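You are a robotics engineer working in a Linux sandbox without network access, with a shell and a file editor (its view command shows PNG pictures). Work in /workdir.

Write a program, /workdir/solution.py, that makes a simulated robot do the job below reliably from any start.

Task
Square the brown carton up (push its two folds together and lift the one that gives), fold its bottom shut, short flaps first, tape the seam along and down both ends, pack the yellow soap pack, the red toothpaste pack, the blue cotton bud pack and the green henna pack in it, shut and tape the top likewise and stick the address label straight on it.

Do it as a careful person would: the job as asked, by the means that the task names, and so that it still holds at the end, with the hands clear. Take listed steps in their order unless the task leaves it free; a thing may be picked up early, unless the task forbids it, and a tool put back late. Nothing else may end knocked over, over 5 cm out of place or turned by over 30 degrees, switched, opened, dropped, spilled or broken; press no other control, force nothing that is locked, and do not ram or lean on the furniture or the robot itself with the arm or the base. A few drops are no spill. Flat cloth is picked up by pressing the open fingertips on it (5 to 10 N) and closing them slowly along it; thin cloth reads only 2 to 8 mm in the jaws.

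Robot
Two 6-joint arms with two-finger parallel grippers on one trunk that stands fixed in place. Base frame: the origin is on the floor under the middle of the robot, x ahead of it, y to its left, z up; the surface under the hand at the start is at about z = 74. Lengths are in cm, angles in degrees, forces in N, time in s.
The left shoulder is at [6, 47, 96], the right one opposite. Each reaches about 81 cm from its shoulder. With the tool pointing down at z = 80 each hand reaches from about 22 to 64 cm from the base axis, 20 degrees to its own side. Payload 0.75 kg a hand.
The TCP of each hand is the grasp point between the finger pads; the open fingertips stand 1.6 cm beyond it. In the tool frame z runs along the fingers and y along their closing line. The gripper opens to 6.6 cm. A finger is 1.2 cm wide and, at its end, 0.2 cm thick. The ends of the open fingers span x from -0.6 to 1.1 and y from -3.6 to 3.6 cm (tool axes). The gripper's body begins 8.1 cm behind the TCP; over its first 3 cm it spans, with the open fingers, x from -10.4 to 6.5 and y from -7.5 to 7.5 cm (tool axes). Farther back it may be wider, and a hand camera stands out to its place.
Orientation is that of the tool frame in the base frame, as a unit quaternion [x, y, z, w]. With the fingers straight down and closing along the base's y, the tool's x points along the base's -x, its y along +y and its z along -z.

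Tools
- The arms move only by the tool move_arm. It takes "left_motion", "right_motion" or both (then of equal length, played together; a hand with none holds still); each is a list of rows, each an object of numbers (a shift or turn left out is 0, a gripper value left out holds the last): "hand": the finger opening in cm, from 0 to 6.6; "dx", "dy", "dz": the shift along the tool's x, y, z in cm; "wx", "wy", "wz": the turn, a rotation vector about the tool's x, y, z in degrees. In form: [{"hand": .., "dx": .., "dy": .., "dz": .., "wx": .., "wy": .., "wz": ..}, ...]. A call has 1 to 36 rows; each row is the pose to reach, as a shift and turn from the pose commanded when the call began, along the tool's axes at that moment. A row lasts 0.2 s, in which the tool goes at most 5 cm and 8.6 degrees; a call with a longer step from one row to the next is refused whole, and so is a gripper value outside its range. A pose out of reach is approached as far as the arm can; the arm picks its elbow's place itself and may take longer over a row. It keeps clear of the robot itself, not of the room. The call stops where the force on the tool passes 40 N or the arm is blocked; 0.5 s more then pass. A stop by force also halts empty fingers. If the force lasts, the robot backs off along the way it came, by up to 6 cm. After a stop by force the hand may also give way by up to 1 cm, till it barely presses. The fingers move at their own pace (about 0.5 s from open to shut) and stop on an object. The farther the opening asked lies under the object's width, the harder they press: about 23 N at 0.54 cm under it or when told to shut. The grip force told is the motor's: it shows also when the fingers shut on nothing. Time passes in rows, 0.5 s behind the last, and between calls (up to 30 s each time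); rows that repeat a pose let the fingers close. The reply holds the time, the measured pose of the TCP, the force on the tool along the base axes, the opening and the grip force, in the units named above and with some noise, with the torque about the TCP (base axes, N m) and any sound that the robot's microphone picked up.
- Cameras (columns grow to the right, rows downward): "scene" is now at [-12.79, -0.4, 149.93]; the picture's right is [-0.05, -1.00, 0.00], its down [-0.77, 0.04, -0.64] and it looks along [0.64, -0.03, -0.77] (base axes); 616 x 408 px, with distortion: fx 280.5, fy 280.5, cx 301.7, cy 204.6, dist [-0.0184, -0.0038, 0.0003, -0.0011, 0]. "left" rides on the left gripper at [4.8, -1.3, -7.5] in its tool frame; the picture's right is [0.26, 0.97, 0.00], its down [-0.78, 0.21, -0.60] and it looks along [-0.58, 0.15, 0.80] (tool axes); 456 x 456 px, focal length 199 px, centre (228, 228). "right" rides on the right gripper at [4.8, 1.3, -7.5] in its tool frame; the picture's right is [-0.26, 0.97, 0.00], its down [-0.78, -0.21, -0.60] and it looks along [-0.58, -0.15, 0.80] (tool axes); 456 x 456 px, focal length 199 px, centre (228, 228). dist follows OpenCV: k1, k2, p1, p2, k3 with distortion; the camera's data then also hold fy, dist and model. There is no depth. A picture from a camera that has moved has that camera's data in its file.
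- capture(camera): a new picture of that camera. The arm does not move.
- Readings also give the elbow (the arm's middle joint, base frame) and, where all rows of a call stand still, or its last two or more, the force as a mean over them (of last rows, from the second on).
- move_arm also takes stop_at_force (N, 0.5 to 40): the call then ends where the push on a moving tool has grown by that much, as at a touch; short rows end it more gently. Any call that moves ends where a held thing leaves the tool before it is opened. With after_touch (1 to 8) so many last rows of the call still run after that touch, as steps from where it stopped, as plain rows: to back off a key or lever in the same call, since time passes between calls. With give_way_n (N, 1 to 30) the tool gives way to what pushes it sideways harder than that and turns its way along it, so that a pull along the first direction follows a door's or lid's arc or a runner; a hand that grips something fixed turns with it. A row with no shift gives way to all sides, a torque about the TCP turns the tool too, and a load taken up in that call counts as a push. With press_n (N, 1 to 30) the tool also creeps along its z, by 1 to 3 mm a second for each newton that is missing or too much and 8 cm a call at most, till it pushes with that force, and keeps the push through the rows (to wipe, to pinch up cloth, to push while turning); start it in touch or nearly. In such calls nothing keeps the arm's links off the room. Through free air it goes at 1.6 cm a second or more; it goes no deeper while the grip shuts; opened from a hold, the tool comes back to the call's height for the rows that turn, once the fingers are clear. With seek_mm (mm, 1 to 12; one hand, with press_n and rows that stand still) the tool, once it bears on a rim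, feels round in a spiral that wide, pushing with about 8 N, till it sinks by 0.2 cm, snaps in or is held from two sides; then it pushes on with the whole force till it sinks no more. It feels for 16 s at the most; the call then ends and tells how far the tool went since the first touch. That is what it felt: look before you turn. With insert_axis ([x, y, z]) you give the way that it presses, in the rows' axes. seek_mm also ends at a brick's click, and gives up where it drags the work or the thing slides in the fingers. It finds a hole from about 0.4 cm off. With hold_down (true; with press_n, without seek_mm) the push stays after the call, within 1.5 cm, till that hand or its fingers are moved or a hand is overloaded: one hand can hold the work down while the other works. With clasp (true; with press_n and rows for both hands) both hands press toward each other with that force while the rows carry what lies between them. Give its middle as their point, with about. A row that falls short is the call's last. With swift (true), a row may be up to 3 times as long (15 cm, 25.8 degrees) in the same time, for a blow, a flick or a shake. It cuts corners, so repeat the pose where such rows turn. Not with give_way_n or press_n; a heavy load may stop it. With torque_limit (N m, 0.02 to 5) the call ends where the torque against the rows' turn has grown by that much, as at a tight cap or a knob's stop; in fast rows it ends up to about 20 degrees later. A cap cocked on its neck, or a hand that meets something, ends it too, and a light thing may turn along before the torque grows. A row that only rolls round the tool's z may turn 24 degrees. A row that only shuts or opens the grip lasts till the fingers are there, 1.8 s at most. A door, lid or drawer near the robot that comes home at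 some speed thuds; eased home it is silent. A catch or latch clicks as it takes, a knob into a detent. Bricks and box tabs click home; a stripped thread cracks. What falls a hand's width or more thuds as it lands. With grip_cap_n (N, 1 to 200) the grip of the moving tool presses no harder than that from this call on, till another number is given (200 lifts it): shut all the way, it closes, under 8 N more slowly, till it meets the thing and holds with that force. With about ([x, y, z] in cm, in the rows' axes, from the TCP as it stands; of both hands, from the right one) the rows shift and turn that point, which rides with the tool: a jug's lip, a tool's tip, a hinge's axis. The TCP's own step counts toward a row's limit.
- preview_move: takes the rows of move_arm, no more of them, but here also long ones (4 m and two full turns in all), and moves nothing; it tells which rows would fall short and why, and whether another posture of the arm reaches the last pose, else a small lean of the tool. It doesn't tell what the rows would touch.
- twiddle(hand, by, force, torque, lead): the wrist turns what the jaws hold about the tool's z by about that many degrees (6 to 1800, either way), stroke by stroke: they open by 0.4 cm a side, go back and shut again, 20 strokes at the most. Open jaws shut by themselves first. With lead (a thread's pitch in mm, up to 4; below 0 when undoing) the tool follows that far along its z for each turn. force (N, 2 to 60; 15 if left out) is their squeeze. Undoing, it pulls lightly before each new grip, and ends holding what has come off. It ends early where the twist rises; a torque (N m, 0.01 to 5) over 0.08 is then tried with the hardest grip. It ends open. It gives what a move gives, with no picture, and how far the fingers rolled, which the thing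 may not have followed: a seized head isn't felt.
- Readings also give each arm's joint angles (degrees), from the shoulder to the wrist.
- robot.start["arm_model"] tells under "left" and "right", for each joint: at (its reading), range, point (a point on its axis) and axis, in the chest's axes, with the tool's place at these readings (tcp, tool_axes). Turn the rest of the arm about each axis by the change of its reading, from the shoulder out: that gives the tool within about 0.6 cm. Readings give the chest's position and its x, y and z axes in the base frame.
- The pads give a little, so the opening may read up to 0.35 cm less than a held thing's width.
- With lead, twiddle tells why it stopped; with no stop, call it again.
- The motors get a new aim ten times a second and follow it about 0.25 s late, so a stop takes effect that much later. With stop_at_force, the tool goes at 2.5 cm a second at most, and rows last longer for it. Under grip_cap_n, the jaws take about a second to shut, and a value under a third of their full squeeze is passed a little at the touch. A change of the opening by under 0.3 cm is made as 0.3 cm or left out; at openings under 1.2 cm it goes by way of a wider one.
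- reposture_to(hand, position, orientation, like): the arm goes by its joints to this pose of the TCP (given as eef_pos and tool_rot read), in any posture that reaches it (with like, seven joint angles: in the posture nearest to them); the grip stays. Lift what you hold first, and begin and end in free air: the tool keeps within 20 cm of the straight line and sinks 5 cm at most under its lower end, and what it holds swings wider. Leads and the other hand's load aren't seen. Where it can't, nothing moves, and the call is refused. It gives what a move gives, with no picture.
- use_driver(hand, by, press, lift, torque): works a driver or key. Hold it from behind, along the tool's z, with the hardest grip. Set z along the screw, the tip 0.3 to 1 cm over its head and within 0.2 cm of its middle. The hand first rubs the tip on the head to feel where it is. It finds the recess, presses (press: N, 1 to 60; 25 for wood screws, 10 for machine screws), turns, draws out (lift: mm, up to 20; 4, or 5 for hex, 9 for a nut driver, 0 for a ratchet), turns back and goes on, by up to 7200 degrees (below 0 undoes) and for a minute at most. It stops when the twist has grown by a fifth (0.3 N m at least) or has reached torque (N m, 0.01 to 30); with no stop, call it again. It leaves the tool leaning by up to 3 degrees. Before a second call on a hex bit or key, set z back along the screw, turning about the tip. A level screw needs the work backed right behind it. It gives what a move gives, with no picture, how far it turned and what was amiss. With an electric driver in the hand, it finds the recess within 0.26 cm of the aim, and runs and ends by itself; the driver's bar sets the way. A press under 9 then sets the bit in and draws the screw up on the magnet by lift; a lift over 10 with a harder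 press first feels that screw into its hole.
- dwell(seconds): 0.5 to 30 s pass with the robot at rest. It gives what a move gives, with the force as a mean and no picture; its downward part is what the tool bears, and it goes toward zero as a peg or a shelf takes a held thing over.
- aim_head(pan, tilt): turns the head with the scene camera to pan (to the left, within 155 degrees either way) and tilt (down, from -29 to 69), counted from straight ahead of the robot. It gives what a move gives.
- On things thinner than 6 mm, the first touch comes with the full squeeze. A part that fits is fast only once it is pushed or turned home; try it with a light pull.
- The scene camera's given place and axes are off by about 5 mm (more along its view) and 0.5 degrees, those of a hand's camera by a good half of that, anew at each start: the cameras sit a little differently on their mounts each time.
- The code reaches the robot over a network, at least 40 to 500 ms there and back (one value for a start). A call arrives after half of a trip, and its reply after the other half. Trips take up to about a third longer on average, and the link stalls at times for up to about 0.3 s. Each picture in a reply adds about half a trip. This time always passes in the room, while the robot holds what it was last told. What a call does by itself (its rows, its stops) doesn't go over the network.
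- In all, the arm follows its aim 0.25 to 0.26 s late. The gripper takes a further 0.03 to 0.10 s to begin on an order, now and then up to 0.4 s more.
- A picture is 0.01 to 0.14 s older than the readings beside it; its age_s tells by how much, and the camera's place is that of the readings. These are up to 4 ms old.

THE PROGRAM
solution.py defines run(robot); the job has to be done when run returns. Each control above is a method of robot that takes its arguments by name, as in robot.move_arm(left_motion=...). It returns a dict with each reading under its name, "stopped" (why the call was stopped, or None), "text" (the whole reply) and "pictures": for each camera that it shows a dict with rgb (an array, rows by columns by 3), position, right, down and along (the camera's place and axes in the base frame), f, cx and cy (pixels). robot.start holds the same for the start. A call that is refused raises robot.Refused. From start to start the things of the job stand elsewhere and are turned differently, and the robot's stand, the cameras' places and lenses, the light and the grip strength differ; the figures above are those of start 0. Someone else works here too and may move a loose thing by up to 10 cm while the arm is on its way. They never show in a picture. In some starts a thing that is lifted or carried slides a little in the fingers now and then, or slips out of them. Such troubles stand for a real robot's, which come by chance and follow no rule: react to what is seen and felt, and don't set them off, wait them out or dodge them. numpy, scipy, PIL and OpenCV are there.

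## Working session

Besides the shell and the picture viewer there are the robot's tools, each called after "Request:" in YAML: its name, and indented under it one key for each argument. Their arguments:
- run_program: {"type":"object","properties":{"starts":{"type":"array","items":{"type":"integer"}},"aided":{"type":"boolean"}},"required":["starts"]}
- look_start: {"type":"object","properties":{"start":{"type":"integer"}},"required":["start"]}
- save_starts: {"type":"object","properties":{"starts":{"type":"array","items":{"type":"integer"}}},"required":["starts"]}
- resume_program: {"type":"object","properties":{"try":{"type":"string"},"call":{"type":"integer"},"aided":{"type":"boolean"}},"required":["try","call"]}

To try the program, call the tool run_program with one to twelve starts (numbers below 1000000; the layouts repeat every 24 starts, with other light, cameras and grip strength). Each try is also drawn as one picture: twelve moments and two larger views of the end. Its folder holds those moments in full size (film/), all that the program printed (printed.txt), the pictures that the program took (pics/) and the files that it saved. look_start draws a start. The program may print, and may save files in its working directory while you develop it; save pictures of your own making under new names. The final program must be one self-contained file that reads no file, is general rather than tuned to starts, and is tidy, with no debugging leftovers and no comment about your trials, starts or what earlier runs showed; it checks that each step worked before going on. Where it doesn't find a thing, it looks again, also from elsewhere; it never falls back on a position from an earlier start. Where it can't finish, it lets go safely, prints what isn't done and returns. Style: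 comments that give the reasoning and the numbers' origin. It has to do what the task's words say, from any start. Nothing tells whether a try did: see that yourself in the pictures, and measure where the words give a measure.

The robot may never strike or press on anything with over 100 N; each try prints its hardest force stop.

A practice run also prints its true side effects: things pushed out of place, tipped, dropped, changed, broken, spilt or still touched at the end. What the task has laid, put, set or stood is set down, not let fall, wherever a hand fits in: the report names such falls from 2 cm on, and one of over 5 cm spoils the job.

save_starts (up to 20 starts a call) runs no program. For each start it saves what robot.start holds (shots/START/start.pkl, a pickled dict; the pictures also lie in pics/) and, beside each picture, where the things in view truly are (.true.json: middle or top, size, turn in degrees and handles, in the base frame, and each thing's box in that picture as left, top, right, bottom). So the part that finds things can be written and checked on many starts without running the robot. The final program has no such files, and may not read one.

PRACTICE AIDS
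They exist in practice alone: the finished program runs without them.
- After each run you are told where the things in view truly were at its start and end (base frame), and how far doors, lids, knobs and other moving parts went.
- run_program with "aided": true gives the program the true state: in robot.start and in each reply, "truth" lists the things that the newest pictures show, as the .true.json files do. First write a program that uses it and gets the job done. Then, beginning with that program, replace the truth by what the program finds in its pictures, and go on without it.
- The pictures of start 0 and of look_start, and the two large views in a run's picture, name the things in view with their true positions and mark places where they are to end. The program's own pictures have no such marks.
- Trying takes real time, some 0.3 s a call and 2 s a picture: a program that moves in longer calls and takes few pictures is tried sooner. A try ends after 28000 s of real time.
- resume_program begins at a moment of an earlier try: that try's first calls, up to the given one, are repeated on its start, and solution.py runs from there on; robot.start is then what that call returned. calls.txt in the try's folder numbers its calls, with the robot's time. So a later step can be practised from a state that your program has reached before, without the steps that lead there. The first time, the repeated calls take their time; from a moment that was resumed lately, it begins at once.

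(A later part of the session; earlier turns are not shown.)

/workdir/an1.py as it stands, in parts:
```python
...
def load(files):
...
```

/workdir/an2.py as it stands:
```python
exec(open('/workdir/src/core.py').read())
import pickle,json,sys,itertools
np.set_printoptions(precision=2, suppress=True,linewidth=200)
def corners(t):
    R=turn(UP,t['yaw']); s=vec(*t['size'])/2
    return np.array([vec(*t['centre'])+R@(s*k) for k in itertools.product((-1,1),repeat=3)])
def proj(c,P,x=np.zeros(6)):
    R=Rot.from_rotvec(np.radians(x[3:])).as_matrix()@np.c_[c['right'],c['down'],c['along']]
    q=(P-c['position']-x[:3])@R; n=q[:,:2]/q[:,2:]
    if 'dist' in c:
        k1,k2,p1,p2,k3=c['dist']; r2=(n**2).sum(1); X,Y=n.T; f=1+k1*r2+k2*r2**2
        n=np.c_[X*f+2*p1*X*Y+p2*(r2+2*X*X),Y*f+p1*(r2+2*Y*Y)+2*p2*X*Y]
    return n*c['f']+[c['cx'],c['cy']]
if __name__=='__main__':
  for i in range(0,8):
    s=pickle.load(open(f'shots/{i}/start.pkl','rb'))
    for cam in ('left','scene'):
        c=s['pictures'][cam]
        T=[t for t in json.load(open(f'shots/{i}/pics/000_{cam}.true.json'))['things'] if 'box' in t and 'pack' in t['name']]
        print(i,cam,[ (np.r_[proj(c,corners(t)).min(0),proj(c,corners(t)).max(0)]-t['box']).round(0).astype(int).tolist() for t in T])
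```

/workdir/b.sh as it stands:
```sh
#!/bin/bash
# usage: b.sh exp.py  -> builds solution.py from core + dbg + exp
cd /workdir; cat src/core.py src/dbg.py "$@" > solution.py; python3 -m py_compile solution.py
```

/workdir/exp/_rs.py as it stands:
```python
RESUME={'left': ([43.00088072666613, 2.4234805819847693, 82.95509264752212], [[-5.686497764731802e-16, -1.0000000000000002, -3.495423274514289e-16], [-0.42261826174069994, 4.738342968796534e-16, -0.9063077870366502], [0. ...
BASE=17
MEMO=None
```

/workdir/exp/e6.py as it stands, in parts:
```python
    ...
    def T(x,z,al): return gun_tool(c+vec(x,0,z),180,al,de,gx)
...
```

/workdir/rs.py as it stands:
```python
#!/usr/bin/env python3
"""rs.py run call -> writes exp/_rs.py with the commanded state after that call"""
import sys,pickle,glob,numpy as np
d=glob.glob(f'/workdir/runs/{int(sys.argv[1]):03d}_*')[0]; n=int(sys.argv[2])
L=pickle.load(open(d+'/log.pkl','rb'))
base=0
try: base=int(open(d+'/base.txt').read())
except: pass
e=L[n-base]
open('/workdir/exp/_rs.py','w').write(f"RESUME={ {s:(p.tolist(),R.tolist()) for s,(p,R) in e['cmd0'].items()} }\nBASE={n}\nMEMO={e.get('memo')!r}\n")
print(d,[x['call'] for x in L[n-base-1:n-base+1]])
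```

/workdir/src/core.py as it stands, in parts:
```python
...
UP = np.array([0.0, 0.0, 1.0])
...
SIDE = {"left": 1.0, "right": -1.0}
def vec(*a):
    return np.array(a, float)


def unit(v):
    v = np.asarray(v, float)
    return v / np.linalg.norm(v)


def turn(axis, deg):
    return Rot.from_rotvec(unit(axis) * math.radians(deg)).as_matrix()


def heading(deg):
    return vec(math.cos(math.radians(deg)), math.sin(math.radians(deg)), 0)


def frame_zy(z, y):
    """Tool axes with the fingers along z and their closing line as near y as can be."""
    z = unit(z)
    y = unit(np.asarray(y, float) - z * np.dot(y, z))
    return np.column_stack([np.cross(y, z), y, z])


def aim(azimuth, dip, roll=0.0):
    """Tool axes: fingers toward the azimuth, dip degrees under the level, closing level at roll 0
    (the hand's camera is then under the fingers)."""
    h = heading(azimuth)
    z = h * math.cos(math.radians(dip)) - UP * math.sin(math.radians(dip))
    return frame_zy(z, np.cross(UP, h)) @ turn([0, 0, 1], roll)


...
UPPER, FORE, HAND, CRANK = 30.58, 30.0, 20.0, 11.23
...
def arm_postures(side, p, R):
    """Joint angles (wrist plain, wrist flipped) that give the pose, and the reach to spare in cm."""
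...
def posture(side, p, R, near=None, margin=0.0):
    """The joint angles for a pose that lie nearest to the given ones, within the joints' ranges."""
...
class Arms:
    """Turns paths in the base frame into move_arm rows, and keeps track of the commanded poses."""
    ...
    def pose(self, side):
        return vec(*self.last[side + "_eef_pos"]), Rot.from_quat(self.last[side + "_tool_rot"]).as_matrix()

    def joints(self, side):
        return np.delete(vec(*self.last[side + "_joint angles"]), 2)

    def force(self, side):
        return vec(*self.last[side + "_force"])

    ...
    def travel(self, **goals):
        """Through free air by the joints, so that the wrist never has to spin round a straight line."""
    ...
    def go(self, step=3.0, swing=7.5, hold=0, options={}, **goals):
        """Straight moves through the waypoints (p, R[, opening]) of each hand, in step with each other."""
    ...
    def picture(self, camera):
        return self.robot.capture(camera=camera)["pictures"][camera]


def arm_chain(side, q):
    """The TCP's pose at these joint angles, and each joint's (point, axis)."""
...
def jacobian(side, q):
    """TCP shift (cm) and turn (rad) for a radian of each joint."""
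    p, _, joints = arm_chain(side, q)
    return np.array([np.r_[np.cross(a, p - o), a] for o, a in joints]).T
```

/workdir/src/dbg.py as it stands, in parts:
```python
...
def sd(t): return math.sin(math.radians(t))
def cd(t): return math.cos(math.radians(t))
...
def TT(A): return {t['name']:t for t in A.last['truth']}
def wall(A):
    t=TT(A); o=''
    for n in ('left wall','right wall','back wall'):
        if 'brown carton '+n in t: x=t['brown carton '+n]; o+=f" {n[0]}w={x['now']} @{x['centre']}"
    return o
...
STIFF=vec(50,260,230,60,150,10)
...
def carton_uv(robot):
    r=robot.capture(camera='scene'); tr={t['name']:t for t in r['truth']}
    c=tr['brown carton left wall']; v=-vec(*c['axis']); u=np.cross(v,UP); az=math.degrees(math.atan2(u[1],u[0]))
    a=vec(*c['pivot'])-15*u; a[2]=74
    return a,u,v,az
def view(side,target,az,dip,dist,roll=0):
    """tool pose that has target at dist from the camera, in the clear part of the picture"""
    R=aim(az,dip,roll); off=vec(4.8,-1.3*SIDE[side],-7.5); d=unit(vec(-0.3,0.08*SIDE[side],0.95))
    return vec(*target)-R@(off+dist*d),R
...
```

View /workdir/v/b.png

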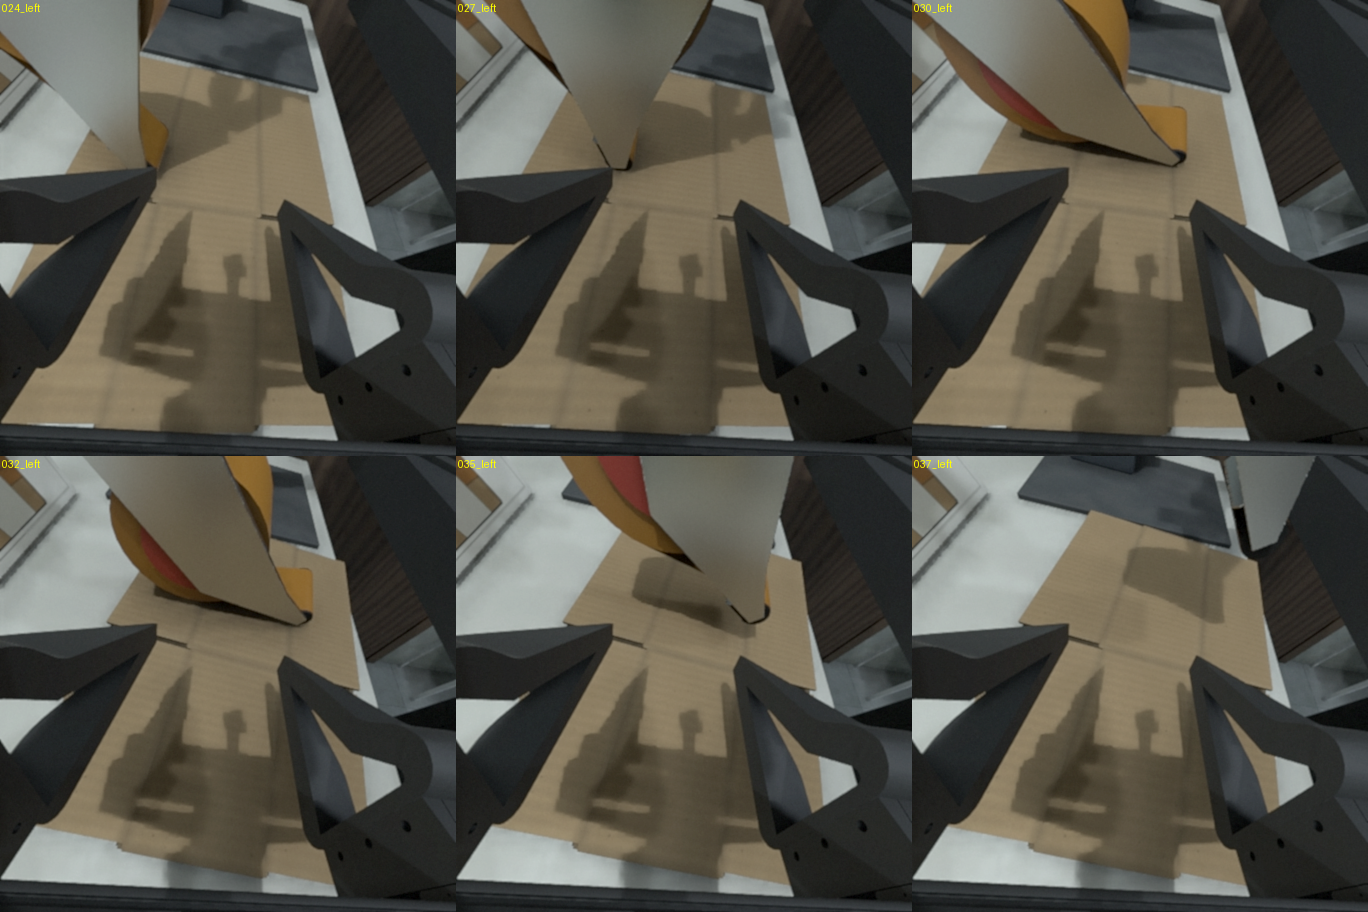

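```bash
cd /workdir
cat > exp/lib.py <<'E'
def at(point,R,off=(0,0,1.6)): return vec(*point)-R@vec(*off)
def push(A,side,point,R,F,off=(0,0,1.6),g=None):
    p=at(point,R,off); q=posture(side,p,R,near=A.joints(side),margin=-10); J=jacobian(side,q); F=vec(*F)
    tau=(J[:3].T@F+J[3:].T@np.cross(R@vec(*off),F))/100
    return (*arm_chain(side,q+np.degrees(tau/STIFF))[:2],g)
def where(A,side,off=(0,0,1.6)):
    p,R=A.pose(side); return p+R@vec(*off)
def lean(h,dip): return h*cd(dip)-UP*sd(dip)
def W(A):
    t=TT(A)
    for n in ('left wall','right wall','back wall'):
        if 'brown carton '+n in t:
            x=t['brown carton '+n]['now']; return x if n[0]=='l' else (180-x if n[0]=='b' else x)
E
cat > exp/e7.py <<'E'
def exp(A,robot):
    robot.aim_head(pan=0,tilt=48)
    A.travel(left=((35,30,100),aim(-60,70)),right=((35,-30,100),aim(0,80)))
    a,u,v,az=carton_uv(robot); c=a+37*u
    FO=(0,-3.3,1.6)
    RL=aim(az,86); RRf=lambda dip: frame_zy(lean(-u,dip),-u+UP); RR=RRf(70)
    A.travel(left=(at(a-1.8*u+7*UP,RL),RL,5),right=(at(c+1.6*u+7*UP,RR,FO),RR,6.6))
    A.go(left=(at(a-1.8*u-0.2*UP,RL),RL),right=(at(c+1.6*u-0.4*UP,RR,FO),RR))
    tl=where(A,'left'); tr=where(A,'right',FO); print(tl,tr,a,c)
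    tr=tr-1.6*u
    for F,up in ((4,3),(14,5)):
        s=A.go(step=0.6,left=push(A,'left',tl,RL,(F-3)*u-10*UP),right=push(A,'right',tr,RR,-F*u+up*UP,FO))
        print(F,s,where(A,'left'),where(A,'right',FO),W(A))
    tl=where(A,'left'); tr=where(A,'right',FO)
    for th,F,dl,dr,sh in ((5,14,86,68,0),(9,12,86,64,0),(15,8,80,55,0),(25,5,70,40,0),(40,4,60,30,3),(60,3,50,20,8),(75,3,42,15,10),(90,3,37,10,10),(97,3,36,10,10)):
        RL=aim(az,dl); RR=RRf(dr)
        c=tr+15*((cd(th)-1)*u+(sd(th)-sd(2))*UP)+sh*u-min(th/40,1)*0.8*UP
        s=A.go(step=1,swing=5,left=push(A,'left',tl+sh*u+0.6*UP*(86-dl)/40,RL,max(F-3,0)*u-(6 if sh==0 else 0)*UP),right=push(A,'right',c,RR,-F*u+(10 if th<45 else 5 if th<70 else -2)*UP,FO))
        print(th,s,where(A,'left')-tl-sh*u,where(A,'right',FO)-c,A.force('right'),W(A))
        if s: break
        if th in (25,60,97): A.picture('scene')
    A.go(step=1,right=(A.cmd['right'][0]+14*u,RR)); print(wall(A))
    A.picture('scene')
    A.last=robot.dwell(seconds=10); print(wall(A))
E
./b.sh exp/lib.py exp/e7.py
```

```text
(no output)
```

Request:
run_program:
  starts: [2]
  aided: true

```text
start 2: the program ran to its end; ended at 37 s after 17 calls; force stops 1, the hardest at 40 N; side effects: parcel left is still touched; picture: runs/017_start2/film.png
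truly, at the start (base frame, cm): brown carton middle [42.7, 1.5, 74.2], turned -90.0 degrees; yellow soap pack middle [35.3, 21.8, 76.4], turned 0.0 degrees; brown carton inside top [38.5, 1.5, 81.8], turned -90.0 degrees; red toothpaste pack middle [37.6, 30.8, 76.4], turned 0.0 degrees; blue cotton bud pack middle [52.8, 30.8, 76.6], turned 0.0 degrees; green henna pack middle [50.3, 21.8, 76.5], turned 0.0 degrees; address label middle [47.3, -48.0, 82.3], turned -90.0 degrees; beige parts board middle [43.8, 25.8, 74.4], turned -90.0 degrees; brown carton back bottom flap middle [34.1, -13.5, 75.1], turned to 0.0 degrees (shut 90.0, open 0.0); brown carton back wall middle [42.7, -13.5, 75.1], turned to 178.0 degrees (shut 90.0, open 0.0); brown carton front bottom flap middle [34.1, 1.5, 74.2], turned to 0.0 degrees (shut 90.0, open 0.0); brown carton left bottom flap middle [34.5, 5.0, 74.8], turned to 0.0 degrees (shut 90.0, open 0.0); brown carton left wall middle [42.7, 5.0, 74.8], turned to 2.0 degrees (shut 90.0, open 0.0); brown carton back top flap middle [51.4, -13.5, 75.1], turned to 0.0 degrees (shut 90.0, open 0.0); brown carton front top flap middle [51.4, 1.5, 74.2], turned to 0.0 degrees (shut 90.0, open 0.0); brown carton left top flap middle [51.0, 5.0, 74.8], turned to 0.0 degrees (shut 90.0, open 0.0)
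truly, at the end (base frame, cm): brown carton middle [43.1, -1.8, 74.2], turned -92.0 degrees; yellow soap pack middle [35.3, 21.8, 76.4], turned 0.0 degrees; brown carton inside top [38.9, -1.6, 81.8], turned -92.0 degrees; red toothpaste pack middle [37.6, 30.8, 76.4], turned 0.0 degrees; blue cotton bud pack middle [52.8, 30.8, 76.6], turned 0.0 degrees; green henna pack middle [50.3, 21.8, 76.5], turned 0.0 degrees; address label middle [47.3, -48.3, 82.3], turned -90.0 degrees; brown carton left wall middle [43.3, 1.7, 74.8], turned to 2.0 degrees (shut 90.0, open 0.0); brown carton left top flap middle [51.5, 1.5, 74.8], turned to 0.0 degrees (shut 90.0, open 0.0); brown carton left bottom flap middle [35.0, 2.0, 74.8], turned to 0.0 degrees (shut 90.0, open 0.0); brown carton front top flap middle [51.8, -2.1, 74.2], turned to 0.1 degrees (shut 90.0, open 0.0); brown carton front bottom flap middle [34.5, -1.5, 74.2], turned to 0.1 degrees (shut 90.0, open 0.0); red tape gun middle [43.7, -34.6, 77.7], turned 0.0 degrees; beige parts board middle [43.8, 25.8, 74.4], turned -90.0 degrees; black parts board middle [43.8, -41.4, 74.4], turned -90.0 degrees; brown carton right wall middle [42.6, -20.3, 74.4], turned to 2.0 degrees (shut 90.0, open 0.0)
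truly, parts that move: brown carton back bottom flap turns from 90 (shut) to 0 (open) degrees: 0 at the start, 0 to 0 on the way, 0 at the end; brown carton back wall turns from 90 (shut) to 0 (open) degrees: 178 at the start, 178 to 178 on the way, 178 at the end; brown carton front bottom flap turns from 90 (shut) to 0 (open) degrees: 0 at the start, 0 to 0.1 on the way, 0.1 at the end; brown carton left bottom flap turns from 90 (shut) to 0 (open) degrees: 0 at the start, 0 to 0 on the way, 0 at the end; brown carton left wall turns from 90 (shut) to 0 (open) degrees: 2 at the start, 2 to 2 on the way, 2 at the end; brown carton back top flap turns from 90 (shut) to 0 (open) degrees: 0 at the start, 0 to 0 on the way, 0 at the end; brown carton front top flap turns from 90 (shut) to 0 (open) degrees: 0 at the start, 0 to 0.1 on the way, 0.1 at the end; brown carton left top flap turns from 90 (shut) to 0 (open) degrees: 0 at the start, 0 to 0 on the way, 0 at the end
[43.  14.2 74.2] [ 43.1 -24.   75.9] [42.7 12.5 74. ] [ 42.7 -24.5  74. ]
4 None [43.  14.2 74.2] [ 42.4 -21.   76.4] 2.0
14 None [42.9 14.1 74.2] [ 40.8 -17.8  76.9] 2.0
5 None [-1.6 -2.2  0.1] [-2.5  4.3  0.9] [ 0.5  0.8 -7.8] 2.0
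9 None [-1.8 -2.5  0. ] [-1.6  4.2  1.1] [10.7 10.4 -6.3] 2.0
15 None [-1.7 -2.4  0.2] [-1.   2.9  0.9] [11.   7.7 -7.3] 2.0
25 None [-1.4 -2.3  0.4] [-0.4  2.   1. ] [10.2  6.9 -6.3] 2.0
40 None [ 0.2 -0.4  0.9] [-0.2  1.7  0.9] [11.7  4.6 -7.4] 2.0
60 stopped in row 5 (left hand): the force on the tool passed its limit at 40 N (the readings are from after the stop); the commanded pose is now the measured one [2.1 3.1 0.9] [-0.3  1.2  0.2] [-1.6 -2.2  0.5] 2.0
 lw=2.0 @[43.2, 1.7, 74.8] bw=178.0 @[42.7, -16.8, 75.1]
 lw=2.0 @[43.3, 1.7, 74.8] bw=178.0 @[42.7, -16.8, 75.1]
```

```bash
cd /workdir && cat > exp/e8.py <<'E'
def exp(A,robot):
    robot.aim_head(pan=0,tilt=48)
    R0=frame_zy(vec(0,1,0),vec(1,0,0))
    P=vec(40,0,86)
    # camera looks straight down on the right hand
    for roll,g in ((0,6.6),(0,0),(90,3),(180,6.6)):
        R=aim(100,0,-roll)
        A.travel(right=(vec(36,-2,88),R,g),left=view('left',vec(37.5,-10,88),-55,62,22,roll=180)) if roll==0 and g else A.go(right=(vec(36,-2,88),R,g),hold=2)
        A.picture('left'); A.picture('scene')
E
./b.sh exp/lib.py exp/e8.py; python3 - <<'E'
exec(open('/workdir/src/core.py').read()); exec(open('/workdir/src/dbg.py').read())
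for roll in (0,90,180): print(arm_postures('right',vec(36,-2,88),aim(100,0,-roll)))
for dip in (50,62,70):
  for r in (0,180):
    p,R=view('left',vec(37.5,-10,88),-55,dip,22,roll=r); print(dip,r,p,arm_postures('left',p,R))
E
```

```text
([array([  37.1,   45. ,  101.6,  113.1,   75.4, -149.5]), array([ 37.1,  45. , 101.6, -66.9, -75.4,  30.5])], np.float64(17.863213395921946))
([array([ 37.1,  45. , 101.6, 113.1,  75.4, 120.5]), array([ 37.1,  45. , 101.6, -66.9, -75.4, -59.5])], np.float64(17.863213395921946))
([array([ 37.1,  45. , 101.6, 113.1,  75.4,  30.5]), array([  37.1,   45. ,  101.6,  -66.9,  -75.4, -149.5])], np.float64(17.863213395921946))
50 0 [31.4 -2.1 97.1] ([array([ 65. ,  17. ,  93.6, -12.6,  30.5,  18.6]), array([  65. ,   17. ,   93.6,  167.4,  -30.5, -161.4])], np.float64(14.974376976474304))
50 180 [33.7 -3.8 99.4] ([array([  63.2,   20.4,   83.7,   -8.8,   36.6, -166.6]), array([ 63.2,  20.4,  83.7, 171.2, -36.6,  13.4])], np.float64(11.713135267184285))
62 0 [32.6 -3.8 99. ] ([array([63.8, 25.5, 71.9, -5. , 55. , 10.7]), array([  63.8,   25.5,   71.9,  175. ,  -55. , -169.3])], np.float64(8.282029147587693))
62 180 [ 35.2  -5.9 100.7] ([array([  62.2,   32.3,   57.3,   -3.8,   62.6, -171.8]), array([ 62.2,  32.3,  57.3, 176.2, -62.6,   8.2])], np.float64(4.832384462174851))
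70 0 [ 33.5  -5.1 100. ] ([array([63.1, 35.3, 51.3, -2.9, 73.6,  8.4]), array([  63.1,   35.3,   51.3,  177.1,  -73.6, -171.6])], np.float64(3.664766504748421))
70 180 [ 36.2  -7.4 101.2] ([array([  61.7,   50.7,   20.5,   -2.3,   88.9, -173.7]), array([ 61.7,  50.7,  20.5, 177.7, -88.9,   6.3])], np.float64(0.19845937098325095))
```

```bash
cd /workdir && cat > exp/e8.py <<'E'
def exp(A,robot):
    robot.aim_head(pan=0,tilt=50)
    cam=vec(-12.8,-0.4,149.9); los=unit(vec(48,-3,74)-cam); P=cam+36*los+vec(0,8,0)
    A.travel(left=((35,40,100),aim(0,70)),right=((30,-15,110),aim(60,30)))
    R0=frame_zy(vec(0,1,0),-los)
    A.travel(right=(P,R0))
    for roll,g in ((0,6.6),(90,6.6),(90,0),(-90,2)):
        R=R0@turn(UP,roll)
        A.go(right=(P,R,g),hold=2)
        A.picture('scene'); print(A.joints('right'))
    A.travel(right=(cam+27*los+vec(0,-3,0),frame_zy(-los+vec(0,0.9,0),vec(1,0,0)),6.6)); A.picture('scene')
E
./b.sh exp/lib.py exp/e8.py; python3 - <<'E'
exec(open('/workdir/src/core.py').read()); exec(open('/workdir/src/dbg.py').read())
cam=vec(-12.8,-0.4,149.9); los=unit(vec(48,-3,74)-cam); P=cam+36*los+vec(0,8,0)
R0=frame_zy(vec(0,1,0),-los)
for roll in (0,90,-90): print(arm_postures('right',P,R0@turn(UP,roll)))
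print(arm_postures('right',cam+27*los+vec(0,-3,0),frame_zy(-los+vec(0,0.9,0),vec(1,0,0))))
E
```

```text
([array([ 83.7,  -3.4, 102. , 143.6,  10.6, -92.8]), array([ 83.7,  -3.4, 102. , -36.4, -10.6,  87.2])], np.float64(18.018150501753084))
([array([ 83.7,  -3.4, 102. , 143.6,  10.6,  -2.8]), array([ 83.7,  -3.4, 102. , -36.4, -10.6, 177.2])], np.float64(18.018150501753084))
([array([ 83.7,  -3.4, 102. , 143.6,  10.6, 177.2]), array([ 83.7,  -3.4, 102. , -36.4, -10.6,  -2.8])], np.float64(18.018150501753084))
([array([ 76.1,  -8.2, 116. , 139.5,  69.6,  27.8]), array([  76.1,   -8.2,  116. ,  -40.5,  -69.6, -152.2])], np.float64(23.602838688840258))
```

```bash
cd /workdir && sed -i 's/A.go(right=(P,R,g),hold=2)/A.travel(right=(P,R,g)); A.go(right=(P,R,g),hold=2)/; s/,(-90,2))/,(180,2))/' exp/e8.py && ./b.sh exp/lib.py exp/e8.py
```

```text
(no output)
```

Request:
run_program:
  starts: [0]
  aided: true

```text
start 0: the program ran to its end; ended at 31 s after 17 calls; force stops 0; side effects: none; picture: runs/018_start0/film.png
truly, at the start (base frame, cm): brown carton middle [39.5, 2.9, 74.2], turned -87.0 degrees; yellow soap pack middle [30.3, 21.8, 76.4], turned 0.0 degrees; brown carton inside top [35.3, 2.7, 81.8], turned -87.0 degrees; red toothpaste pack middle [32.6, 30.8, 76.4], turned 0.0 degrees; blue cotton bud pack middle [47.8, 30.8, 76.6], turned 0.0 degrees; green henna pack middle [45.3, 21.8, 76.5], turned 0.0 degrees; address label middle [41.5, -48.3, 82.3], turned -94.0 degrees; beige parts board middle [38.8, 25.8, 74.4], turned -90.0 degrees; brown carton back bottom flap middle [31.6, -12.5, 75.1], turned to 0.0 degrees (shut 90.0, open 0.0); brown carton left wall middle [39.4, 6.4, 74.8], turned to 2.0 degrees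 (shut 90.0, open 0.0); brown carton front bottom flap middle [30.9, 2.5, 74.2], turned to 0.0 degrees (shut 90.0, open 0.0); brown carton left bottom flap middle [31.1, 6.0, 74.8], turned to 0.0 degrees (shut 90.0, open 0.0); brown carton left top flap middle [47.6, 6.8, 74.8], turned to 0.0 degrees (shut 90.0, open 0.0); brown carton back wall middle [40.2, -12.0, 75.1], turned to 178.0 degrees (shut 90.0, open 0.0); brown carton front top flap middle [48.2, 3.3, 74.2], turned to 0.0 degrees (shut 90.0, open 0.0); brown carton back top flap middle [48.9, -11.6, 75.1], turned to 0.0 degrees (shut 90.0, open 0.0)
truly, at the end (base frame, cm): brown carton middle [39.5, 2.9, 74.2], turned -87.0 degrees; yellow soap pack middle [30.3, 21.8, 76.4], turned 0.0 degrees; brown carton inside top [35.3, 2.7, 81.8], turned -87.0 degrees; red toothpaste pack middle [32.6, 30.8, 76.4], turned 0.0 degrees; blue cotton bud pack middle [47.8, 30.8, 76.6], turned 0.0 degrees; green henna pack middle [45.3, 21.8, 76.5], turned 0.0 degrees; address label middle [41.5, -48.3, 82.3], turned -94.0 degrees; beige parts board middle [38.8, 25.8, 74.4], turned -90.0 degrees; yellow t-shirt middle [61.9, 46.2, 77.4], its own corners (two of the hem, then the upper outer ends) [[57.9, 44.0, 74.5], [61.6, 43.8, 74.6], [68.2, 38.3, 74.5], [61.7, 52.3, 77.8]], the middle of its top edge [66.5, 48.5, 74.6], 19% lying open; white wash tub middle [61.8, 45.0, 78.0], turned -90.0 degrees; brown carton left wall middle [39.4, 6.4, 74.8], turned to 2.0 degrees (shut 90.0, open 0.0); brown carton left bottom flap middle [31.1, 6.0, 74.8], turned to 0.0 degrees (shut 90.0, open 0.0); brown carton left top flap middle [47.6, 6.8, 74.8], turned to 0.0 degrees (shut 90.0, open 0.0)
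truly, parts that move: brown carton back bottom flap turns from 90 (shut) to 0 (open) degrees: 0 at the start, 0 to 0 on the way, 0 at the end; brown carton left wall turns from 90 (shut) to 0 (open) degrees: 2 at the start, 2 to 2 on the way, 2 at the end; brown carton front bottom flap turns from 90 (shut) to 0 (open) degrees: 0 at the start, 0 to 0 on the way, 0 at the end; brown carton left bottom flap turns from 90 (shut) to 0 (open) degrees: 0 at the start, 0 to 0 on the way, 0 at the end; brown carton left top flap turns from 90 (shut) to 0 (open) degrees: 0 at the start, 0 to 0 on the way, 0 at the end; brown carton back wall turns from 90 (shut) to 0 (open) degrees: 178 at the start, 178 to 178 on the way, 178 at the end; brown carton front top flap turns from 90 (shut) to 0 (open) degrees: 0 at the start, 0 to 0 on the way, 0 at the end; brown carton back top flap turns from 90 (shut) to 0 (open) degrees: 0 at the start, 0 to 0 on the way, 0 at the end
[ 84.   -4.2 102.9 144.7  10.2 -94.4]
[ 84.   -3.8 102.5 143.4  10.6  -3.3]
[ 84.   -3.8 102.5 147.1  10.5  -6.7]
[ 84.   -3.8 102.4 146.   10.4  84. ]
```

```bash
cd /workdir && cat > an5.py <<'E'
exec(open('an2.py').read().split("if __name__")[0])
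L=pickle.load(open('runs/018_start0/log.pkl','rb'))
out=[]
for i,e in enumerate(L):
    if e['call']!='capture': continue
    m=L[i-1]; p=vec(*m['right_eef_pos']); R=Rot.from_quat(m['right_tool_rot']).as_matrix(); c={a:np.array(b) for a,b in e['pic'].items()}
    los=unit(p-10*R[:,2]-c['position']); k=20
    ax=0 if abs(los@R[:,0])<abs(los@R[:,1]) else 1
    Z,X=np.meshgrid(np.arange(-24,4,1/k),np.arange(12,-12,-1/k))
    Wp=p+Z.reshape(-1,1)*R[:,2]+X.reshape(-1,1)*R[:,ax]
    uv=proj(c,Wp).astype(np.float32).reshape(*X.shape,2)
    im=cv2.remap(np.ascontiguousarray(c['rgb']),uv[...,0],uv[...,1],cv2.INTER_CUBIC)
    im=(255*(im/255.)**(1/2.0)).astype(np.uint8)
    for z in range(-24,4):
        for x in range(-12,13): cv2.circle(im,(int((z+24)*k),int((12-x)*k)),2 if x%5==0 and z%5==0 else 0,(255,0,0) if x==0 and z==0 else (0,255,0) if x%5==0 and z%5==0 else (0,255,255),-1)
    cv2.putText(im,'xy'[ax]+' up, cam at '+str((R.T@(c['position']-p)).round(0)),(5,15),0,0.5,(255,255,0))
    out.append(im)
cv2.imwrite('v/a.png',np.vstack([np.hstack(out[:2]),np.hstack(out[2:4])])[...,::-1])
E
python3 an5.py
```

```text
(no output)
```

View /workdir/v/a.png

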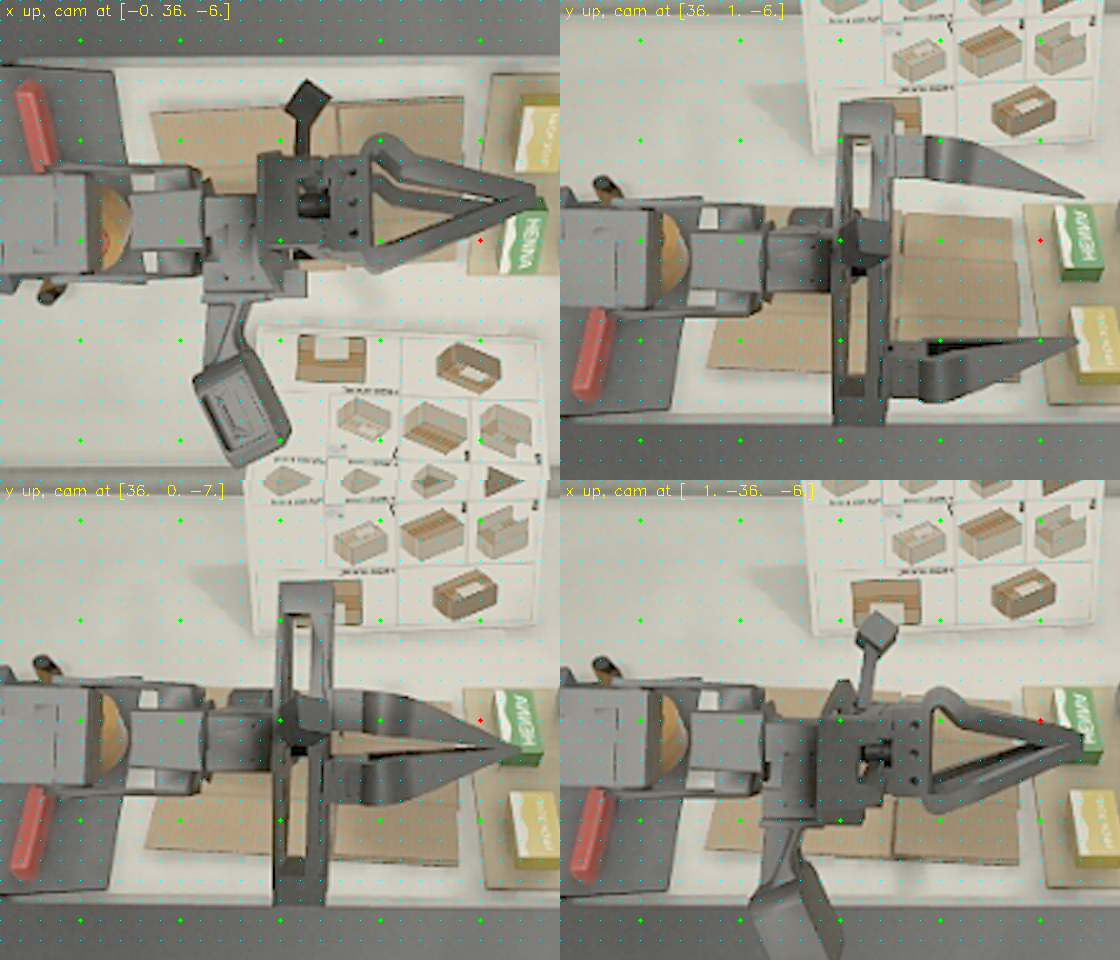

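```bash
cd /workdir
cat > exp/e7.py <<'E'
def slide(A,robot,mid,az1):
    a,u,v,az=carton_uv(robot); m=a+18.5*u; mid=vec(*mid,74)
    def poses(m,az,dz,F):
        u=heading(az); RL=aim(az,80); RR=aim(az+180,80)
        return dict(left=push(A,'left',m-11*u+(0.7+dz)*UP,RL,-F*UP,g=5),right=push(A,'right',m+11*u+(1.1+dz)*UP,RR,-F*UP,g=5))
    A.travel(**poses(m,az,6,0)); A.go(step=1.5,**poses(m,az,0,6))
    p0={s:where(A,s) for s in SIDE}; print(p0)
    A.go(step=1,swing=3,**poses(mid,az1,0,6))
    want={s:mid+turn(UP,az1-az)@(p0[s]-m) for s in SIDE}
    for i in range(2):
        e={s:(want[s]-where(A,s))*vec(1,1,0) for s in SIDE}; print(e)
        A.go(**{s:(A.cmd[s][0]+e[s],None) for s in SIDE})
    A.go(step=1,**poses(mid,az1,8,0))
def square(A,robot):
    a,u,v,az=carton_uv(robot); c=a+37*u; print(a,c,az)
    FO=(0,-3.3,1.6)
    RL=aim(az,86); RRf=lambda dip: frame_zy(lean(-u,dip),-u+UP); RR=RRf(68)
    A.travel(left=(at(a-1.8*u+7*UP,RL),RL,5),right=(at(c+1.4*u+7*UP,RR,FO),RR,6.6))
    A.go(left=(at(a-1.8*u-0.2*UP,RL),RL),right=(at(c+1.4*u-0.4*UP,RR,FO),RR))
    tl=where(A,'left'); tr=where(A,'right',FO); print(tl,tr)
    tr=tr-1.6*u
    for F,up in ((4,3),(14,5)):
        s=A.go(step=0.6,left=push(A,'left',tl,RL,(F-3)*u-10*UP),right=push(A,'right',tr,RR,-F*u+up*UP,FO))
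        print(F,s,where(A,'left'),where(A,'right',FO),W(A))
    tl=where(A,'left'); tr=where(A,'right',FO)
    for th,F,dl,dr,sh in ((5,14,86,68,0),(9,12,86,64,0),(15,8,80,55,0),(25,5,70,40,0),(40,3,60,30,3),(60,2,50,20,8),(75,2,44,15,10),(90,2,42,10,10),(97,2,40,10,10)):
        RL=aim(az,dl); RR=RRf(dr)
        c=tr+15*((cd(th)-1)*u+(sd(th)-sd(2))*UP)+sh*u-min(th/40,1)*0.8*UP
        s=A.go(step=1,swing=5,left=push(A,'left',tl+sh*u+1.0*UP*(86-dl)/40,RL,max(F-3,0)*u-(6 if sh==0 else 0)*UP),right=push(A,'right',c,RR,-F*u+(10 if th<45 else 5 if th<70 else -2)*UP,FO))
        print(th,s,where(A,'left')-tl-sh*u,where(A,'right',FO)-c,A.force('right'),W(A))
        if s: break
        if th in (25,60,97): A.picture('scene')
    A.go(step=1,right=(A.cmd['right'][0]+14*u,RR)); print(wall(A))
    A.picture('scene')
    A.last=robot.dwell(seconds=10); print(wall(A))
def exp(A,robot):
    robot.aim_head(pan=0,tilt=48)
    A.travel(left=((35,30,100),aim(-60,70)),right=((35,-30,100),aim(0,80)))
    slide(A,robot,(38,-6),-90)
    square(A,robot)
E
./b.sh exp/lib.py exp/e7.py
```

```text
(no output)
```

Request:
run_program:
  starts: [2]
  aided: true

```text
start 2: the program ran to its end; ended at 49 s after 26 calls; force stops 1, the hardest at 43 N; side effects: pk soap is still touched; picture: runs/019_start2/film.png
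truly, at the start (base frame, cm): brown carton middle [42.7, 1.5, 74.2], turned -90.0 degrees; yellow soap pack middle [35.3, 21.8, 76.4], turned 0.0 degrees; brown carton inside top [38.5, 1.5, 81.8], turned -90.0 degrees; red toothpaste pack middle [37.6, 30.8, 76.4], turned 0.0 degrees; blue cotton bud pack middle [52.8, 30.8, 76.6], turned 0.0 degrees; green henna pack middle [50.3, 21.8, 76.5], turned 0.0 degrees; address label middle [47.3, -48.0, 82.3], turned -90.0 degrees; beige parts board middle [43.8, 25.8, 74.4], turned -90.0 degrees; brown carton back bottom flap middle [34.1, -13.5, 75.1], turned to 0.0 degrees (shut 90.0, open 0.0); brown carton back wall middle [42.7, -13.5, 75.1], turned to 178.0 degrees (shut 90.0, open 0.0); brown carton front bottom flap middle [34.1, 1.5, 74.2], turned to 0.0 degrees (shut 90.0, open 0.0); brown carton left bottom flap middle [34.5, 5.0, 74.8], turned to 0.0 degrees (shut 90.0, open 0.0); brown carton left wall middle [42.7, 5.0, 74.8], turned to 2.0 degrees (shut 90.0, open 0.0); brown carton back top flap middle [51.4, -13.5, 75.1], turned to 0.0 degrees (shut 90.0, open 0.0); brown carton front top flap middle [51.4, 1.5, 74.2], turned to 0.0 degrees (shut 90.0, open 0.0); brown carton left top flap middle [51.0, 5.0, 74.8], turned to 0.0 degrees (shut 90.0, open 0.0)
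truly, at the end (base frame, cm): brown carton middle [39.9, -2.0, 74.3], turned -88.0 degrees; yellow soap pack middle [35.3, 21.9, 76.4], turned 0.0 degrees; brown carton inside top [35.7, -2.0, 81.9], turned -88.0 degrees; red toothpaste pack middle [37.6, 30.9, 76.4], turned 0.0 degrees; blue cotton bud pack middle [52.8, 30.9, 76.6], turned 0.0 degrees; green henna pack middle [50.3, 21.9, 76.5], turned 0.0 degrees; address label middle [47.3, -48.0, 82.3], turned -90.0 degrees; brown carton left wall middle [39.8, 1.5, 74.9], turned to 2.1 degrees (shut 90.0, open 0.0); brown carton left top flap middle [48.0, 1.8, 74.9], turned to 0.1 degrees (shut 90.0, open 0.0); brown carton left bottom flap middle [31.5, 1.3, 74.9], turned to -0.1 degrees (shut 90.0, open 0.0); brown carton front top flap middle [48.5, -1.7, 74.3], turned to 0.1 degrees (shut 90.0, open 0.0); brown carton front bottom flap middle [31.3, -2.2, 74.3], turned to 0.5 degrees (shut 90.0, open 0.0); red tape gun middle [43.8, -34.2, 77.7], turned 0.0 degrees; beige parts board middle [43.8, 25.9, 74.4], turned -90.0 degrees; black parts board middle [43.8, -41.0, 74.4], turned -90.0 degrees; label feeder middle [49.9, -48.0, 78.5], turned -90.0 degrees
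truly, parts that move: brown carton back bottom flap turns from 90 (shut) to 0 (open) degrees: 0 at the start, 0 to 0 on the way, 0 at the end; brown carton back wall turns from 90 (shut) to 0 (open) degrees: 178 at the start, 177.9 to 178 on the way, 177.9 at the end; brown carton front bottom flap turns from 90 (shut) to 0 (open) degrees: 0 at the start, 0 to 0.5 on the way, 0.5 at the end; brown carton left bottom flap turns from 90 (shut) to 0 (open) degrees: 0 at the start, -0.1 to 0 on the way, -0.1 at the end; brown carton left wall turns from 90 (shut) to 0 (open) degrees: 2 at the start, 2 to 2.1 on the way, 2.1 at the end; brown carton back top flap turns from 90 (shut) to 0 (open) degrees: 0 at the start, 0 to 0 on the way, 0 at the end; brown carton front top flap turns from 90 (shut) to 0 (open) degrees: 0 at the start, 0 to 0.3 on the way, 0.1 at the end; brown carton left top flap turns from 90 (shut) to 0 (open) degrees: 0 at the start, 0 to 0.1 on the way, 0.1 at the end
{'left': array([42.9,  5.2, 75.3]), 'right': array([ 42.7, -17. ,  75.3])}
{'left': array([-1.5, -0.2, -0. ]), 'right': array([-0.8, -0. , -0. ])}
{'left': array([-0.3, -0.2, -0. ]), 'right': array([ 0.2, -0. ,  0. ])}
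[36.5 12.7 74. ] [ 38.  -24.3  74. ] -87.70938995736148
[36.7 14.4 74.3] [ 38.1 -25.4  74. ]
4 None [36.7 14.4 74.2] [ 37.6 -22.8  74.5] 2.0
14 None [36.7 14.5 74.2] [ 37.5 -22.6  74.5] 2.0
5 None [0.  0.2 0. ] [-0.4  0.1 -0.3] [ -1.  -19.5 -12.2] 2.0
9 None [0.1 0.2 0. ] [ 0.3  0.2 -0. ] [ 10.4 -13.2  -8.8] 2.0
15 None [0.3 0.3 0.1] [0.6 0.  0.2] [10.5 -9.5 -8.1] 2.0
25 None [0.5 0.3 0.3] [ 1.2 -0.5  0.4] [  8.4 -11.6  -5.2] 2.0
40 None [1.7 1.9 0.6] [ 1.  -0.3  0.5] [ 9.9 -8.3 -5.8] 2.0
60 None [3.  3.4 0.8] [ 2.2 -2.1  0.6] [  9.1 -17.9   0.8] 2.0
75 stopped in row 2 (left hand): the force on the tool passed its limit at 43 N (the readings are from after the stop); the commanded pose is now the measured one [3.3 4.8 0.9] [ 2.7 -4.1 -0.3] [-3.7 -1.2  0.8] 2.1
 lw=2.1 @[39.8, 1.5, 74.9]
 lw=2.1 @[39.8, 1.5, 74.9]
```

```bash
cd /workdir && cat runs/019_start2/calls.txt | sed -n 10,16p; cat > exp/e9.py <<'E'
def exp(A,robot):
    az=-87.7; u=heading(az)
    FO=(0,-3.3,1.6)
    RL=aim(az,86); RRf=lambda dip: frame_zy(lean(-u,dip),-u+UP); RR=RRf(68)
    tl=where(A,'left'); tr=where(A,'right',FO)-2.7*u
    A.picture('scene')
    for F,up in ((6,2),(14,2),(17,2),(20,2),(23,2),(26,2),(26,6),(26,10)):
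        s=A.go(step=0.6,hold=2,left=push(A,'left',tl,RL,(F-6)*u-12*UP),right=push(A,'right',tr,RR,-F*u+up*UP,FO))
        print(F,s and s[:60],where(A,'left'),where(A,'right',FO),A.pose('right')[0]-A.cmd['right'][0],A.force('left'),A.force('right'),W(A))
        if s: break
E
python3 rs.py 19 12;./b.sh exp/_rs.py exp/lib.py exp/e9.py; python3 - <<'E'
import pickle
L=pickle.load(open('/workdir/runs/019_start2/log.pkl','rb'))
for e in L[8:15]: print(e['n'],e['call'],e.get('right_eef_pos'))
E
```

```text
10 15.3 s capture
11 18.6 s move_arm
12 20.0 s move_arm
13 21.9 s move_arm
14 23.8 s move_arm
15 25.1 s move_arm
16 26.3 s move_arm
/workdir/runs/019_start2 ['move_arm', 'move_arm']
9 move_arm [37.53, -17.37, 83.86]
10 capture None
11 move_arm [37.8, -22.98, 83.37]
12 move_arm [37.96, -22.94, 76.73]
13 move_arm [37.5, -20.39, 77.29]
14 move_arm [37.28, -20.18, 77.27]
15 move_arm [36.95, -19.95, 77.62]
```

Request:
resume_program:
  try: "runs/019_start2"
  call: 12
  aided: true

```text
start 2: the program ran to its end; ended at 29 s after 6 calls; force stops 0; side effects: parcel right is still touched; goods board is still touched; parcel left is still touched; picture: runs/020_start2/film.png
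truly, at the start (base frame, cm): brown carton middle [42.7, 1.5, 74.2], turned -90.0 degrees; yellow soap pack middle [35.3, 21.8, 76.4], turned 0.0 degrees; brown carton inside top [38.5, 1.5, 81.8], turned -90.0 degrees; red toothpaste pack middle [37.6, 30.8, 76.4], turned 0.0 degrees; blue cotton bud pack middle [52.8, 30.8, 76.6], turned 0.0 degrees; green henna pack middle [50.3, 21.8, 76.5], turned 0.0 degrees; address label middle [47.3, -48.0, 82.3], turned -90.0 degrees; beige parts board middle [43.8, 25.8, 74.4], turned -90.0 degrees; brown carton back bottom flap middle [34.1, -13.5, 75.1], turned to 0.0 degrees (shut 90.0, open 0.0); brown carton back wall middle [42.7, -13.5, 75.1], turned to 178.0 degrees (shut 90.0, open 0.0); brown carton front bottom flap middle [34.1, 1.5, 74.2], turned to 0.0 degrees (shut 90.0, open 0.0); brown carton left bottom flap middle [34.5, 5.0, 74.8], turned to 0.0 degrees (shut 90.0, open 0.0); brown carton left wall middle [42.7, 5.0, 74.8], turned to 2.0 degrees (shut 90.0, open 0.0); brown carton back top flap middle [51.4, -13.5, 75.1], turned to 0.0 degrees (shut 90.0, open 0.0); brown carton front top flap middle [51.4, 1.5, 74.2], turned to 0.0 degrees (shut 90.0, open 0.0); brown carton left top flap middle [51.0, 5.0, 74.8], turned to 0.0 degrees (shut 90.0, open 0.0)
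truly, at the end (base frame, cm): brown carton middle [37.1, 3.5, 74.2], turned -88.0 degrees; yellow soap pack middle [35.3, 21.9, 76.4], turned 0.0 degrees; brown carton inside top [32.9, 3.4, 81.9], turned -88.0 degrees; red toothpaste pack middle [37.6, 30.9, 76.4], turned 0.0 degrees; blue cotton bud pack middle [52.8, 30.8, 76.6], turned 0.0 degrees; green henna pack middle [50.3, 21.9, 76.5], turned 0.0 degrees; address label middle [47.3, -48.0, 82.3], turned -90.0 degrees; brown carton left wall middle [37.0, 7.0, 74.8], turned to 2.0 degrees (shut 90.0, open 0.0); brown carton back wall middle [37.6, -11.4, 75.1], turned to 178.0 degrees (shut 90.0, open 0.0); brown carton left top flap middle [45.2, 7.3, 74.8], turned to 0.0 degrees (shut 90.0, open 0.0); brown carton left bottom flap middle [28.7, 6.7, 74.8], turned to 0.0 degrees (shut 90.0, open 0.0); brown carton back bottom flap middle [29.0, -11.8, 75.1], turned to 0.0 degrees (shut 90.0, open 0.0); brown carton back top flap middle [46.2, -11.1, 75.1], turned to 0.0 degrees (shut 90.0, open 0.0); beige parts board middle [43.8, 25.9, 74.4], turned -90.0 degrees; brown carton front top flap middle [45.7, 3.8, 74.2], turned to 0.2 degrees (shut 90.0, open 0.0); brown carton front bottom flap middle [28.5, 3.2, 74.2], turned to 0.1 degrees (shut 90.0, open 0.0)
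truly, parts that move: brown carton back bottom flap turns from 90 (shut) to 0 (open) degrees: 0 at the start, 0 to 0 on the way, 0 at the end; brown carton back wall turns from 90 (shut) to 0 (open) degrees: 178 at the start, 178 to 178 on the way, 178 at the end; brown carton front bottom flap turns from 90 (shut) to 0 (open) degrees: 0 at the start, 0 to 0.1 on the way, 0.1 at the end; brown carton left bottom flap turns from 90 (shut) to 0 (open) degrees: 0 at the start, 0 to 0 on the way, 0 at the end; brown carton left wall turns from 90 (shut) to 0 (open) degrees: 2 at the start, 2 to 2 on the way, 2 at the end; brown carton back top flap turns from 90 (shut) to 0 (open) degrees: 0 at the start, 0 to 0 on the way, 0 at the end; brown carton front top flap turns from 90 (shut) to 0 (open) degrees: 0 at the start, 0 to 0.2 on the way, 0.2 at the end; brown carton left top flap turns from 90 (shut) to 0 (open) degrees: 0 at the start, 0 to 0 on the way, 0 at the end
6 None [36.8 14.6 74.2] [ 37.8 -22.5  74.4] [ 0.6 -1.4 -0. ] [-4.5  4.7 13.7] [-10.5 -15.1   3.6] 2.0
14 None [36.8 14.7 74.2] [ 37.7 -22.3  74.4] [ 1.7 -3.2 -0.4] [ 2.2  6.8 15.5] [ -7.4 -24.8   4.7] 2.0
17 None [36.8 14.8 74.2] [ 37.7 -22.3  74.4] [ 2.2 -3.9 -0.6] [-2.  14.8 14.7] [ -5.8 -27.3   3.7] 2.0
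20 None [36.8 14.8 74.2] [ 37.6 -22.3  74.3] [ 2.7 -4.6 -0.7] [ 3.9 14.  16.7] [ -6.1 -31.6   3.2] 2.0
23 stopped in row 4 (right hand): the arm was blocked (hand on  [36.9 14.8 74.2] [ 37.6 -22.3  74.3] [0. 0. 0.] [ 3.3 -2.8  2.9] [ 2.2 -1.1 -0.2] 2.0
```

```bash
cd /workdir && cat > exp/e9.py <<'E'
def exp(A,robot):
    az=-87.7; u=heading(az)
    FO=(0,-3.3,1.6)
    RL=aim(az,86); RRf=lambda dip: frame_zy(lean(-u,dip),-u+UP); RR=RRf(68)
    tl=where(A,'left'); tr=where(A,'right',FO)-2.7*u
    A.picture('scene')
    for F,up,z in ((6,2,0),(19,2,0),(19,6,0),(19,10,0),(19,10,0.5),(19,10,1),(19,10,2),(19,10,3)):
        s=A.go(step=0.6,hold=2,left=push(A,'left',tl,RL,(F-6)*u-12*UP),right=push(A,'right',tr+z*UP,RR,-F*u+up*UP,FO))
        print(F,s and s[:60],where(A,'left'),where(A,'right',FO),A.pose('right')[0]-A.cmd['right'][0],A.force('right'),W(A),TT(A)['brown carton']['centre'])
        if s: break
    A.travel(left=A.cmd['left']) 
    A.picture('left');A.picture('right')
E
./b.sh exp/_rs.py exp/lib.py exp/e9.py
```

```text
(no output)
```

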